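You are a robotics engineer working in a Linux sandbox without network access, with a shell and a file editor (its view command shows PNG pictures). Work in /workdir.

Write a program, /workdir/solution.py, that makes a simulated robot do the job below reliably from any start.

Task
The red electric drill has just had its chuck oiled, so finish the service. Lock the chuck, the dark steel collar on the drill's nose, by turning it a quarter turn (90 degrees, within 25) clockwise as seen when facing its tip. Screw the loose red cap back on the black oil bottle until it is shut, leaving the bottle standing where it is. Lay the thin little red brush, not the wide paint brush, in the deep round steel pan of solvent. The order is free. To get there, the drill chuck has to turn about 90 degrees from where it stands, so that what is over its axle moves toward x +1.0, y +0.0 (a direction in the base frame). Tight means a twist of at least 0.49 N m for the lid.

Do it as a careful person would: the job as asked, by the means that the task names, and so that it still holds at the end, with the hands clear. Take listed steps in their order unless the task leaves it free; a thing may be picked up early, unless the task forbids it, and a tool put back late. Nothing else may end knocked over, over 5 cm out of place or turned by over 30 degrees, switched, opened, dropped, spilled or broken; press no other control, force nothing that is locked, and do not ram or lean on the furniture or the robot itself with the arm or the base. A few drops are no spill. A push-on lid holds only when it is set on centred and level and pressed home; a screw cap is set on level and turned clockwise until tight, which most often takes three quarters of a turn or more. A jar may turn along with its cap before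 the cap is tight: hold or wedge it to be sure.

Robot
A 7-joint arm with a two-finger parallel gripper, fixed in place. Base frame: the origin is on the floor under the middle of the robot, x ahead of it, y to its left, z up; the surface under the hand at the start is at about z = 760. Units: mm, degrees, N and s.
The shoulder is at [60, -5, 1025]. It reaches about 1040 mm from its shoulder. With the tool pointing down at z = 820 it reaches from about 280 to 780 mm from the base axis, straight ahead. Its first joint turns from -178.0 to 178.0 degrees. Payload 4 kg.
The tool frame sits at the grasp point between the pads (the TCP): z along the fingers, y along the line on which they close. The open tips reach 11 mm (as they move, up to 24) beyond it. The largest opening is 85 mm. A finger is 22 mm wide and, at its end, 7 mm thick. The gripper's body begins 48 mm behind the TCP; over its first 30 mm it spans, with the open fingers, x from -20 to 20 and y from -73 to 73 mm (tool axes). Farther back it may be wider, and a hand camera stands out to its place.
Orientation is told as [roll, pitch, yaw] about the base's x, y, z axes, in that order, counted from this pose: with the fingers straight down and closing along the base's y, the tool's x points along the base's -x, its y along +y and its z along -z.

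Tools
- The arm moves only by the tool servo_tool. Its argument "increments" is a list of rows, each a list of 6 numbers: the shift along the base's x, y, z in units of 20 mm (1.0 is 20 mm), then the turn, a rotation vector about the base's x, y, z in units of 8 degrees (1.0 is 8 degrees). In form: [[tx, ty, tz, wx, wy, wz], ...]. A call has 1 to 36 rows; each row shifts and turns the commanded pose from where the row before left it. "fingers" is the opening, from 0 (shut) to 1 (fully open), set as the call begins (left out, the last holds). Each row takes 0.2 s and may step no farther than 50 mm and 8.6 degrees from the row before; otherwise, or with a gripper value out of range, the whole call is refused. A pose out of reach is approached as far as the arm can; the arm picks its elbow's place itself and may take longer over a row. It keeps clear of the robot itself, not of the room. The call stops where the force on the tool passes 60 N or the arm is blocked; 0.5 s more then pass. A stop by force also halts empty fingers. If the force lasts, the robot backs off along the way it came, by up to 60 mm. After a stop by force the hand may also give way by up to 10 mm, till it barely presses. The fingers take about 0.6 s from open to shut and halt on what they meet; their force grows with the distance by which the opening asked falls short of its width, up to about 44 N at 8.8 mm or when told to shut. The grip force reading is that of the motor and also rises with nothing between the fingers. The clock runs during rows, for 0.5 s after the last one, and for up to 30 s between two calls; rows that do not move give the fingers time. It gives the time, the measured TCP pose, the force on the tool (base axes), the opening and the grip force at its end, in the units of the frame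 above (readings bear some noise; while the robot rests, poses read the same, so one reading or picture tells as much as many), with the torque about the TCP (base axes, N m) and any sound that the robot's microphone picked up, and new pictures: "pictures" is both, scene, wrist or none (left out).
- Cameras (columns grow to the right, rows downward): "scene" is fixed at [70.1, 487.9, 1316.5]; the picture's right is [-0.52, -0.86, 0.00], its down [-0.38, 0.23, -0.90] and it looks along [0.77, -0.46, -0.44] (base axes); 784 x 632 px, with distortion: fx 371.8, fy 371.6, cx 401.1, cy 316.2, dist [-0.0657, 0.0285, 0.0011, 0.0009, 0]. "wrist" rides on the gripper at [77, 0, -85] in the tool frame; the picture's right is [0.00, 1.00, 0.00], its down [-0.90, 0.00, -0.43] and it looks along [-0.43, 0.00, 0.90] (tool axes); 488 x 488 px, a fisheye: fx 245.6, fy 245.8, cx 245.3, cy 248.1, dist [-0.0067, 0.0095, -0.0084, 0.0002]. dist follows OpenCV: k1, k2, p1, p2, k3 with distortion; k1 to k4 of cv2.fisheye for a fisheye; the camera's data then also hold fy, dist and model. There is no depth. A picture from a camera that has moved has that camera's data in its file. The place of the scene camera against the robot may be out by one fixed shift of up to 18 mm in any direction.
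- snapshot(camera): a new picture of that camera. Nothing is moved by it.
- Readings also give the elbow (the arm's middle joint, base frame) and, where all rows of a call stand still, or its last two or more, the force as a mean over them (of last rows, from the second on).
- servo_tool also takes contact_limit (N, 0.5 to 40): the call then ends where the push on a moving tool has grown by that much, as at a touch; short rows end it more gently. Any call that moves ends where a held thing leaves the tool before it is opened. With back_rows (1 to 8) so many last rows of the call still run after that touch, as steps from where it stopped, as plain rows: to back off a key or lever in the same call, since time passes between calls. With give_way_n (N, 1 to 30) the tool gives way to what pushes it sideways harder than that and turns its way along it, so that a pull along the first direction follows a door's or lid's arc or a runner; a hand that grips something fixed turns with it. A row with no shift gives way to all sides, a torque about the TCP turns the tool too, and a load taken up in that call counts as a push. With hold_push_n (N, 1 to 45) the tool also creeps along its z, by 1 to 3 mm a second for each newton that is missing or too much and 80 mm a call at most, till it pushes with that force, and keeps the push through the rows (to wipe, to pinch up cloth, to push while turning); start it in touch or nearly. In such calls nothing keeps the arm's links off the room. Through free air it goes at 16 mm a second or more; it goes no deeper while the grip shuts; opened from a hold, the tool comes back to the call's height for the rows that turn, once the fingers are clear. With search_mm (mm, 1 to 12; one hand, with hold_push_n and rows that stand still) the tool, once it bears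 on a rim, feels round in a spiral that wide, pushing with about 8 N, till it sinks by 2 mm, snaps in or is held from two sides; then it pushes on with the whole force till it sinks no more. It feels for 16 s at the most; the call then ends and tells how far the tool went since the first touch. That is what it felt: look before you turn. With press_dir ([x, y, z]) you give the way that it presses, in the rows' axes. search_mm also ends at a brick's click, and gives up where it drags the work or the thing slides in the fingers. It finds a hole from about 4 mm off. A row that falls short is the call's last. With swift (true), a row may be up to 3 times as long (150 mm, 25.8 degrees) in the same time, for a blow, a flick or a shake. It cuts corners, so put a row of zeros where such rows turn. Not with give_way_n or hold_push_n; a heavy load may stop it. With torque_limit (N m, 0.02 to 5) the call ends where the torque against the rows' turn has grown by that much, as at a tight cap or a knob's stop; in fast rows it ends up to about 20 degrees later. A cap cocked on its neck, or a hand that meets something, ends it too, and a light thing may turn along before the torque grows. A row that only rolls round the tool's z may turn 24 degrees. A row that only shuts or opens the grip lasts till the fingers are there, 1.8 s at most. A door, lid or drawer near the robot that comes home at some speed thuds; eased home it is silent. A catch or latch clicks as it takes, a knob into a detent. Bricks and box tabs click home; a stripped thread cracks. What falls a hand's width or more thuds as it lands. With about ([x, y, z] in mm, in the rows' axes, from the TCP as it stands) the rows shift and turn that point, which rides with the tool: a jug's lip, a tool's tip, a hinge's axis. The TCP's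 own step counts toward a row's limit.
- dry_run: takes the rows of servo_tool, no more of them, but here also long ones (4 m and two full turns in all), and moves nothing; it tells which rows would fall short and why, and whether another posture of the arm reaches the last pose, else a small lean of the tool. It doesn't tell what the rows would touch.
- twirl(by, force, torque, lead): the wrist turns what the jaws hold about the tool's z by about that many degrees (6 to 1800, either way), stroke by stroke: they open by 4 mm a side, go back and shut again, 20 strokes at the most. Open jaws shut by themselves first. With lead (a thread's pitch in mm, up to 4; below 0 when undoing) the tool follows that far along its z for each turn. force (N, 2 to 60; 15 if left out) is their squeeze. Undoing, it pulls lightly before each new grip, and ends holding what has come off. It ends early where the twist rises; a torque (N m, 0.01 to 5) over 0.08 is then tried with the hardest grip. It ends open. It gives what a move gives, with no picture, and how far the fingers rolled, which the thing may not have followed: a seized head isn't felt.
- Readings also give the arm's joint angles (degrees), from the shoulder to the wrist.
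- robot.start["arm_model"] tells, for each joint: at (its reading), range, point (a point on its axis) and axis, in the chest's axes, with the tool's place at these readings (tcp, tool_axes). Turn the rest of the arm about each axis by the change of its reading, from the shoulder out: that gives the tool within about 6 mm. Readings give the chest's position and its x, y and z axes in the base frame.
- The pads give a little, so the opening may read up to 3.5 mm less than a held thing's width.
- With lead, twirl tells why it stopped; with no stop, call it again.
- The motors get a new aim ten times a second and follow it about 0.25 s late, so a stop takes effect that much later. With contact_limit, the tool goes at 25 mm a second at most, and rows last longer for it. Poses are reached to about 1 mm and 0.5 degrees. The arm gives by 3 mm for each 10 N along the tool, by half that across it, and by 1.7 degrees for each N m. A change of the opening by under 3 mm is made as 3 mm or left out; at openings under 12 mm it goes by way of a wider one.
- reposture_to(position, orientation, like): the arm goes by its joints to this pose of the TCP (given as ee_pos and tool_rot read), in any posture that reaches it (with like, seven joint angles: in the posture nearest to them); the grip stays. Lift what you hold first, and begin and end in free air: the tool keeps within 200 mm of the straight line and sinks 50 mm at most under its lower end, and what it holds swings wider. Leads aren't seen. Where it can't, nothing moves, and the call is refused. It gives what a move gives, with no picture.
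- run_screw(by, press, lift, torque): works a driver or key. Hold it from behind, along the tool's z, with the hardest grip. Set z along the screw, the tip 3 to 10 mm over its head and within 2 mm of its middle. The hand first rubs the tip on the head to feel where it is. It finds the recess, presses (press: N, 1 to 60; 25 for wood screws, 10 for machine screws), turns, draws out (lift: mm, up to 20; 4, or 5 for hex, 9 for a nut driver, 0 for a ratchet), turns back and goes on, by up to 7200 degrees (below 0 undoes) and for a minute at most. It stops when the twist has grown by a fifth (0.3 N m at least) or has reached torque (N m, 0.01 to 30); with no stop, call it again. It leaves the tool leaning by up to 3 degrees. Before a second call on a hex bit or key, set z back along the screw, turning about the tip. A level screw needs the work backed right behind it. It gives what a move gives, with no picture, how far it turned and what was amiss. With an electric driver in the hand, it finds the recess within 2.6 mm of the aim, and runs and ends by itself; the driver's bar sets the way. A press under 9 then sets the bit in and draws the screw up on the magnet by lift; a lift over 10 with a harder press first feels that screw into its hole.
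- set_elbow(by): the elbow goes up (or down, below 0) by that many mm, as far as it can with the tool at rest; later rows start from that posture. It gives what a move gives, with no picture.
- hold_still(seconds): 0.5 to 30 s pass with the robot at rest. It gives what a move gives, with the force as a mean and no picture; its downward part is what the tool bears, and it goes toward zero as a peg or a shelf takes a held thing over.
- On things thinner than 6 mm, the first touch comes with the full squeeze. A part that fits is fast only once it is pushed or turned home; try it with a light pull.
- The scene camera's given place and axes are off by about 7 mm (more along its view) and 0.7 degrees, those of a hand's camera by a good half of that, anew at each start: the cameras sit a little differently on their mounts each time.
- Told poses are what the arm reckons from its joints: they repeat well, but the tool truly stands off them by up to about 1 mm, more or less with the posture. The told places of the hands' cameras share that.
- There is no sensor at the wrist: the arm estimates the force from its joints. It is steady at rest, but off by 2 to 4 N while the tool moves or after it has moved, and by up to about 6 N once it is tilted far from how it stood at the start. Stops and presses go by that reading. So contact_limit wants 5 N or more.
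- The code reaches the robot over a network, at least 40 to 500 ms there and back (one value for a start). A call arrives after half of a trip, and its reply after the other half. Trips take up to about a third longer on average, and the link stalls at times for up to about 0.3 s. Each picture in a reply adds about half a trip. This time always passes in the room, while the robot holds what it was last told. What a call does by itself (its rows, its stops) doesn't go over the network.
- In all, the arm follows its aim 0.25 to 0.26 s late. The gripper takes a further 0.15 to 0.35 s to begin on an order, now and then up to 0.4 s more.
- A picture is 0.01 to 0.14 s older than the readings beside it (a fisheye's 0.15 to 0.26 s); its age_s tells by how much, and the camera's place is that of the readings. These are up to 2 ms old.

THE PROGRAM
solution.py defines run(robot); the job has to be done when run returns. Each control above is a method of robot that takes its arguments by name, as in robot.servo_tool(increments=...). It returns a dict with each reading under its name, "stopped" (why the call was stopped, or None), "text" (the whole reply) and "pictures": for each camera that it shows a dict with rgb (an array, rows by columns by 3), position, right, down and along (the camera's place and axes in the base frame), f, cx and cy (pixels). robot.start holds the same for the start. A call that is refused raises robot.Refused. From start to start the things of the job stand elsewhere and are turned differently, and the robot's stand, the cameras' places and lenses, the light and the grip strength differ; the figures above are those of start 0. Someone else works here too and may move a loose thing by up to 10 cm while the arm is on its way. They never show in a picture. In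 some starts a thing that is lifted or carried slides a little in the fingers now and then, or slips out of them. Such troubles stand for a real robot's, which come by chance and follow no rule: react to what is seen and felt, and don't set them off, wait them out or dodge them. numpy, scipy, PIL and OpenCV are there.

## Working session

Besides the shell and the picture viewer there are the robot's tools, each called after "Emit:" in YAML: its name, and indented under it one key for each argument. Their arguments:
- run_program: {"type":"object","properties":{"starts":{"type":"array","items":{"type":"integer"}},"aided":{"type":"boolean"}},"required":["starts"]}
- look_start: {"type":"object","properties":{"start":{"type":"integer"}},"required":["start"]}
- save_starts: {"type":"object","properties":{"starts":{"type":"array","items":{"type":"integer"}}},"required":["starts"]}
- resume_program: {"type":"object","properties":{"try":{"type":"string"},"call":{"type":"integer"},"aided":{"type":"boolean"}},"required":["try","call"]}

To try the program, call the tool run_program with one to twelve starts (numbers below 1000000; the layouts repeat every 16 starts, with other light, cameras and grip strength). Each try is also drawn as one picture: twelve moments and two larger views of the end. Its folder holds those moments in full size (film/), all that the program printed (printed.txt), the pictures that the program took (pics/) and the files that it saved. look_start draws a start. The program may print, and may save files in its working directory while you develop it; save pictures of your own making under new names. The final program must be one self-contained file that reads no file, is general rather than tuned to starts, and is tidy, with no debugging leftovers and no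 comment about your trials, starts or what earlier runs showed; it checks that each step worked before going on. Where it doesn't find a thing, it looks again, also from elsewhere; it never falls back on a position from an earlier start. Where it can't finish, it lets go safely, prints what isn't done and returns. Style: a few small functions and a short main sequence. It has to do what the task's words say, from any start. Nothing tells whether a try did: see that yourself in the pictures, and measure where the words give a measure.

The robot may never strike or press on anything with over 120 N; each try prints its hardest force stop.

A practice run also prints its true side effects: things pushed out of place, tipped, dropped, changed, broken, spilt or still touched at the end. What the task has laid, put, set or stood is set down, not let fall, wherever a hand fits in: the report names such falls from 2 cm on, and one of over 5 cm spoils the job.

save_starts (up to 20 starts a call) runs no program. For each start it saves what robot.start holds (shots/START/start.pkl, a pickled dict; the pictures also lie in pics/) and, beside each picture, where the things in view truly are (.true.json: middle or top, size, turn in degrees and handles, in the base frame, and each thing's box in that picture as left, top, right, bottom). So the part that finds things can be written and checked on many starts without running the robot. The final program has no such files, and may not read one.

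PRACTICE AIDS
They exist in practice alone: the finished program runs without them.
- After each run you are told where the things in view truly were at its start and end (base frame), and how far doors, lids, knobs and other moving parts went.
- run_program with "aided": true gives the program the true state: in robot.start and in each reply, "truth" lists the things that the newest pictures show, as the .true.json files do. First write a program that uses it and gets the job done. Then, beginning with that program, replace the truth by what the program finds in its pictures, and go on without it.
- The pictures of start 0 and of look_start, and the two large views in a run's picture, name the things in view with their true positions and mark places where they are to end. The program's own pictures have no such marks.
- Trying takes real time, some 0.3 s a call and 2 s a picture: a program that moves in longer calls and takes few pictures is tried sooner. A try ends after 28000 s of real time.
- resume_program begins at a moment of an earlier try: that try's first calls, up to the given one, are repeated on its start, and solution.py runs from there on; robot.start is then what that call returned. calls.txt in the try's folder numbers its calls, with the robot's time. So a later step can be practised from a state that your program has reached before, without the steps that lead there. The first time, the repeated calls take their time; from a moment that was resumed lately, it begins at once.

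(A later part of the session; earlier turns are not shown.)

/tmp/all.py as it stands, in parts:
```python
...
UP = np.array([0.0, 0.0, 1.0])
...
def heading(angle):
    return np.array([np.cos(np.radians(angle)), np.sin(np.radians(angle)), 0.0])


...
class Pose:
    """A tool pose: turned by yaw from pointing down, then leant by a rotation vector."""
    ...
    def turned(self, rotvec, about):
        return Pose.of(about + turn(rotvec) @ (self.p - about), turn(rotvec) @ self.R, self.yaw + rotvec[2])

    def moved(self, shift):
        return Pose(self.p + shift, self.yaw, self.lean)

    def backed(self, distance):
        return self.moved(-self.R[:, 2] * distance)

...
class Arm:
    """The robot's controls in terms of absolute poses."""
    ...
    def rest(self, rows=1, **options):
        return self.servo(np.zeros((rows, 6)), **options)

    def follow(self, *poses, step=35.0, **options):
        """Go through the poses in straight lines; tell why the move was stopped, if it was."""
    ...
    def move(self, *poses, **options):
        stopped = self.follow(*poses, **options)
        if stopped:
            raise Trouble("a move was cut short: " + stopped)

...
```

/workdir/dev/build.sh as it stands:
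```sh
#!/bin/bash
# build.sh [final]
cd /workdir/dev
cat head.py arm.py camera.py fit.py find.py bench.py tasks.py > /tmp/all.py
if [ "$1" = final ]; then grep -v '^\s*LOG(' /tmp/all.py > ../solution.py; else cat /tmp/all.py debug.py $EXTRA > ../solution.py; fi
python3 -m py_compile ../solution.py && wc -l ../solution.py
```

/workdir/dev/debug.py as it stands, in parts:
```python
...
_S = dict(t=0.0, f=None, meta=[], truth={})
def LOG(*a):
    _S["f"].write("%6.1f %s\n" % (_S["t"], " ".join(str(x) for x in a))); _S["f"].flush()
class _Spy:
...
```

View /tmp/sheet.png

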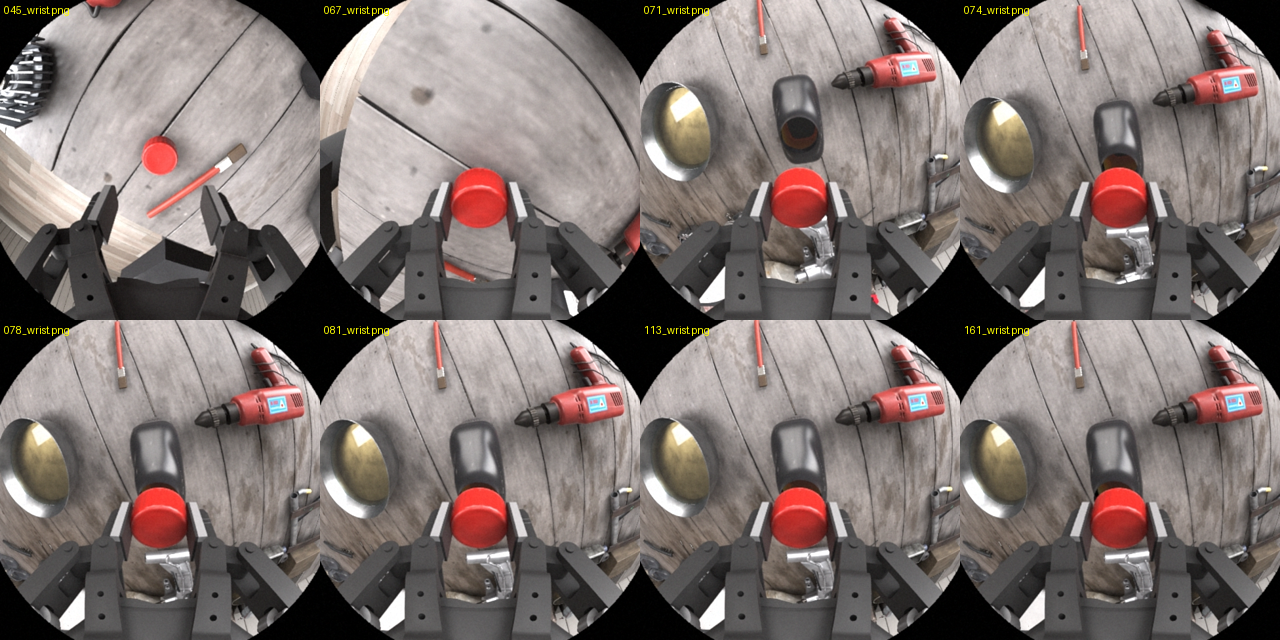

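```bash
cd /workdir; grep -n snapshot runs/021_start73013/calls.txt | sed -n '13,15p;39,40p' | tr '\n' ';'; sed -n 132,142p runs/021_start73013/calls.txt | tr '\n' ';'; cat > dev/x5.py <<'EOF'

def run(robot):
    _S["f"] = open("log.txt", "w"); robot = _Spy(robot)
    arm = Arm(robot); yaw = arm.pose.yaw
    try:
        arm.rest(pictures="wrist")
        LOG("#", [t for t in arm.reply.get("truth", []) if t["name"] in ("lid", "motor oil bottle")], arm.reply["tool_rot"])
        for dy in np.arange(-1.5, 1.6, 0.5):
            row = []
            for dx in np.arange(-1.5, 1.6, 0.5):
                seated = Pose((627.2 + dx, 270.3 + dy, 992.5), yaw)
                above = seated.backed(22)
                clear = arm.pose.backed(max(above.p[2] - arm.pose.p[2], 0))
                arm.follow(clear, above, seated.backed(7), step=3, contact_limit=6)
                p = arm.pose.p
                row.append("%s(%.1f,%.1f)" % ("IN" if p[2] < 1003 else "..", p[0] - 627.2, p[1] - 270.3))
            LOG("#", *row)
        arm.move(arm.pose.backed(30), step=3, pictures="wrist")
        LOG("#", [t for t in arm.reply.get("truth", []) if t["name"] in ("lid", "motor oil bottle")])
    except Exception:
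        LOG(traceback.format_exc())
EOF
EXTRA=x5.py dev/build.sh
```

```text
56:56 95.9 s snapshot;59:59 98.8 s snapshot;62:62 103.3 s snapshot;134:134 205.9 s snapshot;142:142 222.9 s snapshot;132 204.7 s servo_tool;133 205.7 s servo_tool;134 205.9 s snapshot;135 209.3 s servo_tool;136 212.6 s servo_tool;137 215.7 s servo_tool;138 217.1 s servo_tool;139 218.2 s servo_tool;140 221.8 s servo_tool;141 222.7 s servo_tool;142 222.9 s snapshot;1028 ../solution.py
```

View /workdir/runs/021_start73013/film.png

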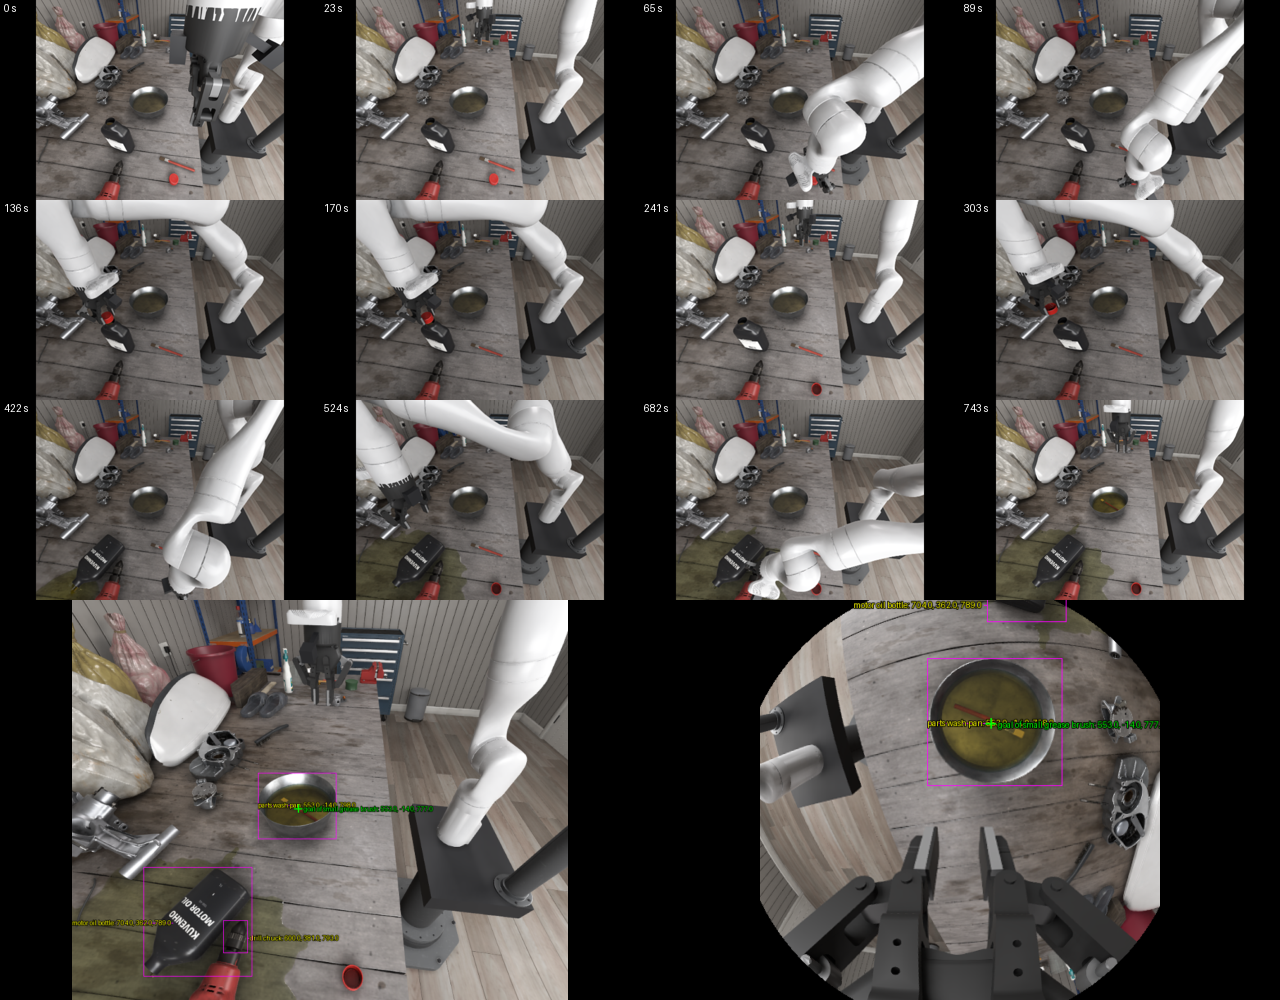

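Emit:
resume_program:
  try: "021_start73013"
  call: 59
  aided: true

```text
start 73013: the program ran to its end; ended at 237 s after 51 calls; force stops 0; side effects: motor oil/cap is still touched; picture: runs/022_start73013/film.png
truly, at the start (base frame, mm): drill chuck middle [600.0, 381.0, 793.0], turned to -0.0 degrees (shut 0.0, open 360.0); motor oil bottle middle [627.0, 270.0, 871.0], turned -10.0 degrees; small grease brush middle [360.0, 319.0, 765.0], turned -13.0 degrees; parts wash pan middle [553.0, -14.0, 798.0], turned -75.0 degrees; lid middle [370.0, 380.0, 771.0], turned -90.0 degrees
truly, at the end (base frame, mm): drill chuck middle [600.0, 381.0, 793.0], turned to -0.0 degrees (shut 0.0, open 360.0); motor oil bottle middle [627.0, 270.0, 871.0], turned -10.0 degrees; small grease brush middle [413.0, 261.0, 765.0], turned -13.0 degrees; parts wash pan middle [553.0, -14.0, 798.0], turned -75.0 degrees; lid middle [629.0, 271.0, 1024.0], turned -52.0 degrees; electric drill middle [552.0, 503.0, 793.0], turned -90.0 degrees; drill trigger middle [554.0, 534.0, 777.0], slid to -0.0 (shut 0.0, open 6.0); black wire offcut middle [544.0, 567.0, 785.0]; dark grey wire offcut middle [511.0, 574.0, 781.0]; roller lever middle [881.0, 17.0, 814.0], turned to 0.1 degrees (shut 0.0, open 18.0)
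truly, parts that move: drill chuck turns from 0 (shut) to 360 (open) degrees: -0 at the start, -0 to -0 on the way, -0 at the end; drill trigger slides from 0 (shut) to 6 (open) mm: -0 at the start, -0 to -0 on the way, -0 at the end; roller lever turns from 0 (shut) to 18 (open) degrees: 0.1 at the start, 0.1 to 0.1 on the way, 0.1 at the end; selector wheel turns from -36 (shut) to 36 (open) degrees: 0 at the start, 0 to 0 on the way, 0 at the end
```

```bash
cd /workdir; r=$(ls -d runs/*_start73013* | tail -1); echo $r; grep " # \|Trace\|Error\|Trouble" $r/log.txt | cut -c10-520
```

```text
runs/022_start73013
[{'name': 'motor oil bottle', 'centre': [627.0, 270.0, 871.0], 'size': [117.0, 58.0, 223.0], 'yaw': -10.0, 'tilt': 0, 'foot_top_z': [760.0, 983.0]}, {'name': 'lid', 'centre': [627.0, 270.0, 1015.0], 'size': [40.0, 40.0, 22.0], 'yaw': -55.0, 'tilt': 0, 'foot_top_z': [1003.0, 1026.0]}] [0.0, 0.1, -19.3]
..(-0.5,-1.5) ..(-1.8,-1.0) ..(0.1,-1.7) ..(-0.2,-1.5) ..(0.5,-1.5) ..(0.6,-1.8) ..(2.2,-1.4)
..(-1.7,-0.4) ..(-1.5,-1.0) ..(0.2,-1.9) ..(-0.5,-0.7) ..(0.9,-1.0) ..(0.5,-0.7) ..(2.0,-1.3)
..(-2.1,-0.1) ..(-1.0,-0.8) ..(-0.7,-0.6) ..(0.9,-0.2) ..(-0.5,-0.3) ..(1.7,-1.0) ..(1.4,-0.2)
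..(-1.3,-0.1) IN(-1.5,-0.1) IN(-0.6,0.4) ..(0.5,-0.1) ..(0.4,0.0) ..(1.1,-0.6) ..(1.4,0.5)
IN(-1.2,0.7) IN(-1.5,0.3) ..(-0.1,0.6) IN(-0.1,0.4) ..(-0.2,0.2) ..(1.6,0.6) ..(1.7,0.7)
..(-2.1,0.7) IN(-1.2,0.5) ..(-0.7,1.4) ..(0.4,1.2) ..(0.5,0.5) ..(1.6,1.9) ..(1.5,0.6)
..(-2.3,1.6) IN(-0.4,1.5) ..(-0.6,1.9) IN(-0.1,1.4) ..(0.2,0.7) ..(1.5,1.8) ..(1.5,1.2)
[{'name': 'motor oil bottle', 'centre': [627.0, 270.0, 871.0], 'size': [117.0, 58.0, 223.0], 'yaw': -10.0, 'tilt': 0, 'foot_top_z': [760.0, 983.0]}, {'name': 'lid', 'centre': [629.0, 271.0, 1024.0], 'size': [40.0, 40.0, 22.0], 'yaw': -52.0, 'tilt': 1, 'foot_top_z': [1012.0, 1035.0]}]
```

```bash
cd /workdir; cat > dev/x5.py <<'EOF'

def run(robot):
    _S["f"] = open("log.txt", "w"); robot = _Spy(robot)
    arm = Arm(robot); yaw = arm.pose.yaw
    def st():
        T = {t["name"]: t for t in arm.reply.get("truth", [])}
        return [(T[n]["centre"][:2], T[n]["yaw"], T[n]["tilt"]) for n in ("motor oil bottle", "lid") if n in T]
    try:
        for theta in (8, 13):
          for r, angle in [(0, 0)] + [(1.6, a) for a in range(45, 360, 90)] + [(3, a) for a in range(0, 360, 45)]:
            seated = Pose(np.array([626.4, 271.0, 993.5]) + heading(yaw + 90 + angle) * r, yaw)
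            level = seated.backed(15)
            mouth, u = level.p - UP * 25.5, level.R[:, 1]
            tilted = level.turned(np.cross(UP, u) * theta, mouth)
            arm.move(tilted.moved(5 * u + 12 * UP), step=8)
            s = arm.follow(tilted.moved(5 * u - 0.5 * UP), tilted.moved(-2.5 * u - UP), level.moved(-2.5 * u - 4 * UP), seated.backed(-3), step=2, contact_limit=10, pictures="wrist")
            LOG("#", theta, r, angle, "left %.1f" % (arm.pose.p[2] - 993.5), "lean %.0f" % np.linalg.norm(arm.pose.lean), arm.reply["contact_force"], (s or "")[8:17], st())
            arm.move(arm.pose.moved(UP * (1020 - arm.pose.p[2])), step=4)
        arm.rest(pictures="wrist"); LOG("#", st())
    except Exception:
        LOG(traceback.format_exc())
EOF
EXTRA=x5.py dev/build.sh
```

```text
1028 ../solution.py
```

Emit:
resume_program:
  try: "021_start73013"
  call: 59
  aided: true

```text
start 73013: the program ran to its end; ended at 296 s after 79 calls; force stops 0; side effects: motor oil/cap is still touched; picture: runs/023_start73013/film.png
truly, at the start (base frame, mm): drill chuck middle [600.0, 381.0, 793.0], turned to -0.0 degrees (shut 0.0, open 360.0); motor oil bottle middle [627.0, 270.0, 871.0], turned -10.0 degrees; small grease brush middle [360.0, 319.0, 765.0], turned -13.0 degrees; parts wash pan middle [553.0, -14.0, 798.0], turned -75.0 degrees; lid middle [370.0, 380.0, 771.0], turned -90.0 degrees
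truly, at the end (base frame, mm): drill chuck middle [600.0, 381.0, 793.0], turned to -0.0 degrees (shut 0.0, open 360.0); motor oil bottle middle [618.0, 274.0, 871.0], turned -12.0 degrees; small grease brush middle [413.0, 261.0, 765.0], turned -13.0 degrees; parts wash pan middle [553.0, -14.0, 798.0], turned -75.0 degrees; lid middle [625.0, 266.0, 1006.0], turned -46.0 degrees; electric drill middle [552.0, 503.0, 793.0], turned -90.0 degrees; drill trigger middle [554.0, 534.0, 777.0], slid to -0.0 (shut 0.0, open 6.0); black wire offcut middle [544.0, 567.0, 785.0]; dark grey wire offcut middle [511.0, 574.0, 781.0]
truly, parts that move: drill chuck turns from 0 (shut) to 360 (open) degrees: -0 at the start, -0 to -0 on the way, -0 at the end; drill trigger slides from 0 (shut) to 6 (open) mm: -0 at the start, -0 to -0 on the way, -0 at the end
```

```bash
cd /workdir; r=$(ls -d runs/*_start73013* | tail -1); echo $r; grep " # \|Trace\|Error\|Trouble" $r/log.txt | cut -c10-220 | sed 's/\.0\([],)]\)/\1/g'
```

```text
runs/023_start73013
8 0 0 left -0.2 lean 0 [-3.1, 0.8, 4.5]  [([626, 270], -10, 0), ([626, 270], -55, 0)]
8 1.6 45 left 15.1 lean 0 [0.3, 1.4, -0.7] in row 17 [([625, 269], -10, 0), ([625, 270], -55, 0)]
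8 1.6 135 left -0.2 lean 0 [-1.8, 0.9, 3.2]  [([625, 268], -10, 0), ([625, 268], -55, 0)]
8 1.6 225 left 15.4 lean 0 [-1, 0.2, 0.7] in row 17 [([624, 267], -10, 0), ([628, 267], -55, 0)]
8 1.6 315 left 15.4 lean 0 [-1.6, 0.4, 0.3] in row 17 [([624, 267], -10, 0), ([627, 268], -55, 0)]
8 3 0 left 15.2 lean 0 [-1.3, 1.2, -1.3] in row 17 [([624, 267], -10, 0), ([627, 271], -55, 0)]
8 3 45 left 15.1 lean 0 [-1.1, 0.5, 0.2] in row 17 [([624, 267], -10, 0), ([625, 271], -55, 0)]
8 3 90 left 15.4 lean 0 [-0.6, 0.4, -2] in row 18 [([624, 267], -10, 0), ([624, 269], -55, 0)]
8 3 135 left -0.1 lean 0 [-2.3, -0.9, 5]  [([624, 268], -11, 0), ([624, 269], -55, 0)]
8 3 180 left 15.3 lean 0 [-2.9, -1.6, -0.5] in row 17 [([622, 268], -10, 0), ([626, 265], -55, 0)]
8 3 225 left 15.3 lean 0 [0.1, 1.5, -0.7] in row 17 [([622, 268], -10, 0), ([629, 268], -55, 0)]
8 3 270 left 15.5 lean 1 [-0.2, 0, -0.5] in row 17 [([622, 268], -10, 0), ([630, 269], -55, 1)]
8 3 315 left 14.9 lean 0 [-1, -0.2, 0.9] in row 16 [([622, 268], -10, 0), ([630, 269], -55, 0)]
13 0 0 left 15.6 lean 2 [-0.3, 0.9, 1.5] in row 19 [([622, 268], -10, 0), ([624, 265], -55, 2)]
13 1.6 45 left 15.2 lean 2 [-0.7, 0, -0.1] in row 19 [([622, 268], -10, 0), ([623, 266], -55, 1)]
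13 1.6 135 left -0.5 lean 1 [-1.6, 0.6, 4.1]  [([623, 267], -10, 0), ([623, 267], -55, 0)]
13 1.6 225 left 15.5 lean 2 [-0.8, 0.2, -1.2] in row 20 [([621, 268], -11, 0), ([624, 264], -55, 2)]
13 1.6 315 left 15.5 lean 2 [-0.2, 0.3, -0.5] in row 20 [([621, 268], -11, 0), ([625, 265], -53, 2)]
13 3 0 left 15.3 lean 2 [-1.9, 1.3, 1.1] in row 19 [([621, 268], -11, 0), ([624, 268], -53, 1)]
13 3 45 left 15.1 lean 1 [0, -0.1, 1.2] in row 19 [([621, 268], -11, 0), ([623, 267], -53, 1)]
13 3 90 left -0.8 lean 1 [-1.3, 1.5, 1.7]  [([621, 269], -11, 0), ([621, 268], -45, 0)]
13 3 135 left 14.7 lean 1 [-1, 1.1, 0.3] in row 19 [([618, 273], -12, 0), ([621, 265], -46, 1)]
13 3 180 left 14.9 lean 1 [-0.8, 0.9, 0.5] in row 18 [([618, 273], -12, 0), ([623, 266], -46, 1)]
13 3 225 left 14.8 lean 1 [-1.2, 1, 0.2] in row 20 [([618, 273], -12, 0), ([624, 264], -46, 1)]
13 3 270 left 14.6 lean 2 [-1.8, 0.2, 0.1] in row 20 [([618, 273], -12, 0), ([624, 263], -46, 2)]
13 3 315 left 15.0 lean 2 [0.1, 0.2, 1] in row 17 [([618, 274], -12, 0), ([625, 266], -46, 2)]
[([618, 274], -12, 0), ([625, 266], -46, 2)]
```

```bash
cd /workdir/dev && wc -l head.py arm.py camera.py fit.py find.py bench.py tasks.py debug.py && cat head.py arm.py bench.py
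```

```text
  124 head.py
   62 arm.py
  139 camera.py
   67 fit.py
  109 find.py
  154 bench.py
  317 tasks.py
   35 debug.py
 1007 total
"""Finish the drill service: cap on the oil bottle, chuck locked, brush into the solvent.

Units are mm, degrees, N and N m, in the robot's base frame. Everything is found
with the wrist camera, whose mounting is first calibrated on the grain of the bench.
"""
from collections import namedtuple

import cv2
import numpy as np
from scipy.optimize import differential_evolution, least_squares, minimize
from scipy.spatial.transform import Rotation

UP = np.array([0.0, 0.0, 1.0])
TOOL_DOWN = np.diag([-1.0, 1.0, -1.0])
SHOULDER = np.array([60.0, 0.0, 1025.0])
WRIST_BACK = 310.0          # from the TCP back to the wrist joint
WRIST_REACH = 722.0         # from the shoulder to the wrist joint, elbow still bent
FULL_OPENING = 85.0
BENCH_Z = 760.0             # first guess, measured anew at each start
TRAVEL = 275.0              # TCP height over the bench that clears the bottle
LOW_TRAVEL = 130.0          # and one that clears everything else
WORK_AREA = (230, -520), (900, 700)

HOME = (480, -60, 1130), -100     # TCP and yaw, clear of everything

# Poses for looking over the bench: TCP (its height counted from the bench), yaw and lean.
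SURVEY = [((520, 120, 340), -15, (0, 0, 0)), ((480, 30, 340), -90, (25, 0, 0)),
          ((440, 330, 370), -140, (0, 0, 0)), ((460, 100, 380), -175, (0, -22, 0)),
          ((480, -160, 370), -200, (0, 0, 0)), ((520, 220, 340), -270, (-20, 0, 0))]

CAP_RADIUS, CAP_HEIGHT = 19.6, 22.0
CAP_HOLD = 25.5             # from the TCP down to the rim of a cap that is held
NECK_RADIUS, NECK_HEIGHT = 16.6, 211.0
CAP_SEAT = 208.0            # height of the cap's rim when it sits on the neck
NECK_DEPTH = 18.0           # how far the cap sinks from the mouth to that seat
SCREW_PUSH, SCREW_TORQUE = 26.0, 0.8
DRAGS = 5                   # strokes at the full twist after which the cap counts as tight
PAN_RADIUS, PAN_HEIGHT = 118.0, 76.0
BRUSH_GRIPS = (0, -25, 30, -45, -65)    # from the brush's middle towards its head, best first
CHUCK_HEIGHT = 33.0
CHUCK_OPENING = 52.0


class Trouble(Exception):
    """A step did not work out; it may be tried again after a fresh look."""


# ---------------------------------------------------------------- geometry

def turn(rotvec):
    return Rotation.from_rotvec(rotvec, degrees=True).as_matrix()


def heading(angle):
    return np.array([np.cos(np.radians(angle)), np.sin(np.radians(angle)), 0.0])


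def bearing(v):
    return float(np.degrees(np.arctan2(v[1], v[0])))


def wrap(angle, period=360.0):
    return (angle + period / 2) % period - period / 2


def at(xy, z):
    return np.array([xy[0], xy[1], z], float)


class Pose:
    """A tool pose: turned by yaw from pointing down, then leant by a rotation vector."""

    def __init__(self, p, yaw, lean=(0.0, 0.0, 0.0)):
        self.p, self.yaw, self.lean = np.array(p, float), float(yaw), np.array(lean, float)
        self.R = turn(self.lean) @ turn(UP * self.yaw) @ TOOL_DOWN

    @staticmethod
    def of(p, R, yaw_hint):
        """The pose with these tool axes; of its equal yaws, the one nearest to the hint."""
        axis = np.cross(R[:, 2], UP)
        lean = axis / max(np.linalg.norm(axis), 1e-9) * np.degrees(np.arccos(min(-R[2, 2], 1.0)))
        return Pose(p, yaw_hint + wrap(bearing(-(turn(-lean) @ R)[:, 0]) - yaw_hint), lean)

    def turned(self, rotvec, about):
        return Pose.of(about + turn(rotvec) @ (self.p - about), turn(rotvec) @ self.R, self.yaw + rotvec[2])

    def moved(self, shift):
        return Pose(self.p + shift, self.yaw, self.lean)

    def backed(self, distance):
        return self.moved(-self.R[:, 2] * distance)

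    def towards(self, other, part):
        return Pose(self.p + (other.p - self.p) * part, self.yaw + (other.yaw - self.yaw) * part,
                    self.lean + (other.lean - self.lean) * part)

    def stretch(self):
        return np.linalg.norm(self.backed(WRIST_BACK).p - SHOULDER)

    def within_reach(self):
        """The same pose, leant towards the robot by as much as the arm's length requires."""
        pose, axis = self, heading(bearing(self.p - SHOULDER) - 90)
        for extra in range(1, 60):
            if pose.stretch() <= WRIST_REACH:
                break
            pose = Pose(self.p, self.yaw, self.lean + axis * extra)
        return pose


def middle_yaw(p):
    """The yaw at which the last joint is in the middle of its range."""
    return bearing(p - SHOULDER) - 180


def wrist_yaw(p, yaw):
    """The yaw equal to the given one that lies within the last joint's range at p."""
    return middle_yaw(p) + wrap(yaw - middle_yaw(p))


def apart(a, b):
    """The level distance between two points."""
    return float(np.hypot(a[0] - b[0], a[1] - b[1]))


# ---------------------------------------------------------------- arm

class Arm:
    """The robot's controls in terms of absolute poses."""

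    def __init__(self, robot):
        self.robot = robot
        self.read(robot.start)

    def read(self, reply):
        self.reply = reply
        self.width = reply["width"]
        p = np.array(reply["ee_pos"], float)
        R = Rotation.from_euler("xyz", reply["tool_rot"], degrees=True).as_matrix() @ TOOL_DOWN
        self.pose = Pose.of(p, R, middle_yaw(p) + reply["joint angles"][6])
        return reply

    def servo(self, rows, **options):
        """Run rows of [shift in mm, turn in degrees]; tell why they were stopped, if they were."""
        rows = (np.array(rows, float) / [20, 20, 20, 8, 8, 8]).tolist()
        for first in range(0, len(rows), 36):
            reply = self.read(self.robot.servo_tool(increments=rows[first:first + 36], **options))
            if reply["stopped"]:
                return reply["stopped"]
        return None

    def rest(self, rows=1, **options):
        return self.servo(np.zeros((rows, 6)), **options)

    def follow(self, *poses, step=35.0, **options):
        """Go through the poses in straight lines; tell why the move was stopped, if it was."""
        rows, last = [], self.pose
        for pose in poses:
            angle = abs(pose.yaw - last.yaw) + np.linalg.norm(pose.lean - last.lean)
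            count = int(max(np.linalg.norm(pose.p - last.p) / step, angle / 8)) + 1
            way = [last.towards(pose, k / count) for k in range(count + 1)]
            rows += [np.r_[b.p - a.p, Rotation.from_matrix(b.R @ a.R.T).as_rotvec(degrees=True)]
                     for a, b in zip(way, way[1:])]
            last = pose
        return self.servo(rows, **options)

    def move(self, *poses, **options):
        stopped = self.follow(*poses, **options)
        if stopped:
            raise Trouble("a move was cut short: " + stopped)

    def settle(self, pose, within=0.5):
        """Take out what is left of the servo's error at a pose that is almost reached."""
        for _ in range(5):
            askew = np.degrees(np.linalg.norm(self.pose.R - pose.R)) / np.sqrt(2)
            if np.linalg.norm(pose.p - self.pose.p) < within and askew < 0.6 * within:
                return
            self.move(pose, step=10)

    def grip(self, opening):
        self.rest(fingers=min(opening / FULL_OPENING, 1.0))

    def picture(self, camera="wrist"):
        self.rest()
        return self.robot.snapshot(camera=camera)["pictures"][camera]


# ---------------------------------------------------------------- the work bench

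def hand_points(opening):
    """Points on the outside of the hand and the wrist, in the tool frame."""
    half = opening / 2
    knuckle = 63 + 10 * opening / FULL_OPENING
    side = [(11, half + 8, finger_reach(opening)), (11, half + 14, -8), (20, half + 33, -32),
            (20, knuckle, -48), (20, knuckle, -78)]
    fingers = [np.linspace(a, b, 4) * [i, j, 1] for a, b in zip(side, side[1:]) for i in (-1, 0, 1) for j in (-1, 1)]
    cameras = [[x, y, z] for x in (-58, -35, 40, 60, 80, 103) for y in (-35, 0, 35) for z in (-66, -105)]
    module = [[87, y, z] for y in (-45, 0, 45) for z in (-123, -150)]
    return np.vstack(fingers + [cameras, module, lathe(*[(z, 45) for z in range(-300, -70, 22)])])


def distance_to(kind, place, points):
    """The least distance between some points and a thing."""
    x, y, z = placed(points - place.p, 0.0, -place.yaw).T
    gaps = []
    for x0, x1, half, corner, top in kind.solids:
        dx, dy = np.abs(x - (x0 + x1) / 2) - (x1 - x0) / 2 + corner, np.abs(y) - half + corner
        level = np.hypot(np.maximum(dx, 0), np.maximum(dy, 0)) + np.minimum(np.maximum(dx, dy), 0) - corner
        gaps.append(np.where((level > 0) & (z > top), np.hypot(level, z - top), np.maximum(level, z - top)))
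    return np.min(gaps)


class Bench:
    """The arm, and what is known about the things before it."""

    def __init__(self, robot):
        self.arm = Arm(robot)
        self.mount, self.tint, self.floor = None, None, BENCH_Z
        self.places = {}
        self.taken_at = None
        self.bottle_yaw, self.drags = None, 0
        self.chuck_angle = 0.0
        self.blocked_grips = []

    def unfold(self):
        """Bring the arm into the posture, elbow up, in which the last joint has its whole range to offer."""
        (x, y, z), yaw, _ = SURVEY[0]
        self.arm.read(self.arm.robot.reposture_to(position=[x, y, self.floor + z], orientation=[0, 0, yaw],
                                                  like=[15, 25, 0, 65, 0, 90, 150]))

    def park(self):
        self.travel(Pose(*HOME))

    def view(self):
        picture = self.arm.picture()
        mount = np.zeros(6) if self.mount is None else self.mount
        view = View(picture, self.arm.pose, self.arm.width, mount, self.tint)
        self.tint = view.tint
        return view

    def clearance(self, poses, opening, kinds):
        """The least distance between the hand in some poses and the things of some kinds."""
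        hand = hand_points(opening)
        points = np.vstack([pose.p + hand @ pose.R.T for pose in poses])
        return min([distance_to(kind, self.places[kind.name], points) for kind in kinds if kind.name in self.places],
                   default=np.inf)

    def travel(self, goal):
        """Go up, across and down; low where the way keeps well away from the bottle."""
        for height in (LOW_TRAVEL, TRAVEL):
            a, b = (Pose(at(end.p, max(end.p[2], self.floor + height)), end.yaw, end.lean).within_reach()
                    for end in (self.arm.pose, goal))
            way = [a.towards(b, part) for part in np.linspace(0, 1, 25)]
            wanted = min(100, self.clearance([self.arm.pose, goal], self.arm.width, [BOTTLE]) - 5)
            if BOTTLE.name in self.places and self.clearance(way, self.arm.width, [BOTTLE]) > wanted:
                break
        self.arm.move(a, b, goal.within_reach())

    def survey(self, shift=(0, 0)):
        """Look over the whole bench from several sides and note where the things are."""
        views = []
        for (x, y, z), yaw, lean in SURVEY:
            self.travel(Pose((x + shift[0], y + shift[1], self.floor + z), yaw, lean))
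            views.append(self.view())
        if self.mount is None:
            mount, floor, agreeing = calibrate(views, self.floor)
            LOG("calibrated", mount.round(1), round(floor, 1), agreeing)
            if agreeing < 100:
                return
            self.mount, self.floor = mount, floor
        found = {kind.name: locate(kind, views, self.floor, WORK_AREA) for kind in KINDS}
        self.places = {name: place for name, place in found.items() if place}

    def where(self, kind):
        """A thing's last known place; if there is none, search for it, also from other places."""
        for shift in ((0, 0), (-60, 140), (-40, -140)):
            if kind.name not in self.places:
                self.survey(shift)
        if kind.name not in self.places:
            raise Trouble(f"the {kind.name} is nowhere to be seen")
        return self.places[kind.name]

    def spot(self, kind, views):
        """Find a thing near its last known place in fresh views."""
        place = locate(kind, views, self.floor, around(self.places.pop(kind.name).p, 130))
        if not place:
            raise Trouble(f"the {kind.name} is not where it was")
        self.places[kind.name] = place
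        return place

    def look_at(self, kind, vantage):
        """Look at a thing from the pose that vantage gives for its place, until that place holds."""
        place = self.where(kind)
        for _ in range(4):
            self.travel(vantage(place))
            view = self.view()
            expected, place = place, self.spot(kind, [view])
            if apart(place.p, expected.p) < 8:
                return place, view
        raise Trouble(f"the {kind.name} does not stay in one place")

    def room(self, poses, opening, kinds):
        """The hand's clearance in some poses and on the way down to them."""
        way = [pose.moved(UP * rise) for pose in poses for rise in (0, 20, 40, 90, 140)]
        return self.clearance(way, opening, kinds)

    def roomiest(self, options, opening, kinds):
        """Of some lists of poses, the one with most room on the way down and least strain on the wrist."""
        def merit(poses):
            strain = max(abs(pose.yaw - middle_yaw(pose.p)) for pose in poses)
            return (min(self.room(poses, opening, kinds), 30) - 2 * max(strain - 150, 0)
                    - 0.02 * abs(poses[0].yaw - self.arm.pose.yaw))
        return max(options, key=merit)

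    def lower(self, pose, beyond=0.0):
        """Go down to a pose, or a little beyond it, as far as nothing is in the way; tell the height left."""
        for _ in range(2):
            self.arm.follow(pose.moved(-UP * beyond), step=3, contact_limit=6)
            left = self.arm.pose.p[2] - pose.p[2]
            if left < 5:
                break
            self.arm.move(self.arm.pose.moved(UP * 3))
        return left

    def clasp(self, kind, width):
        self.arm.grip(0)
        if abs(self.arm.width - width) > 3:
            raise Trouble(f"the fingers closed to {self.arm.width:.0f} mm and not on the {kind.name}")

    def let_go(self):
        """Set down what is carried where it was taken, open the fingers and back away."""
        arm = self.arm
        if self.taken_at and arm.width > 5:
            self.travel(self.taken_at.moved(UP * 30))
            self.lower(self.taken_at, beyond=5)
        self.taken_at = None
        arm.grip(arm.width + 14)
        if arm.pose.p[2] < self.floor + TRAVEL:
            arm.follow(arm.pose.backed(50).within_reach())
```

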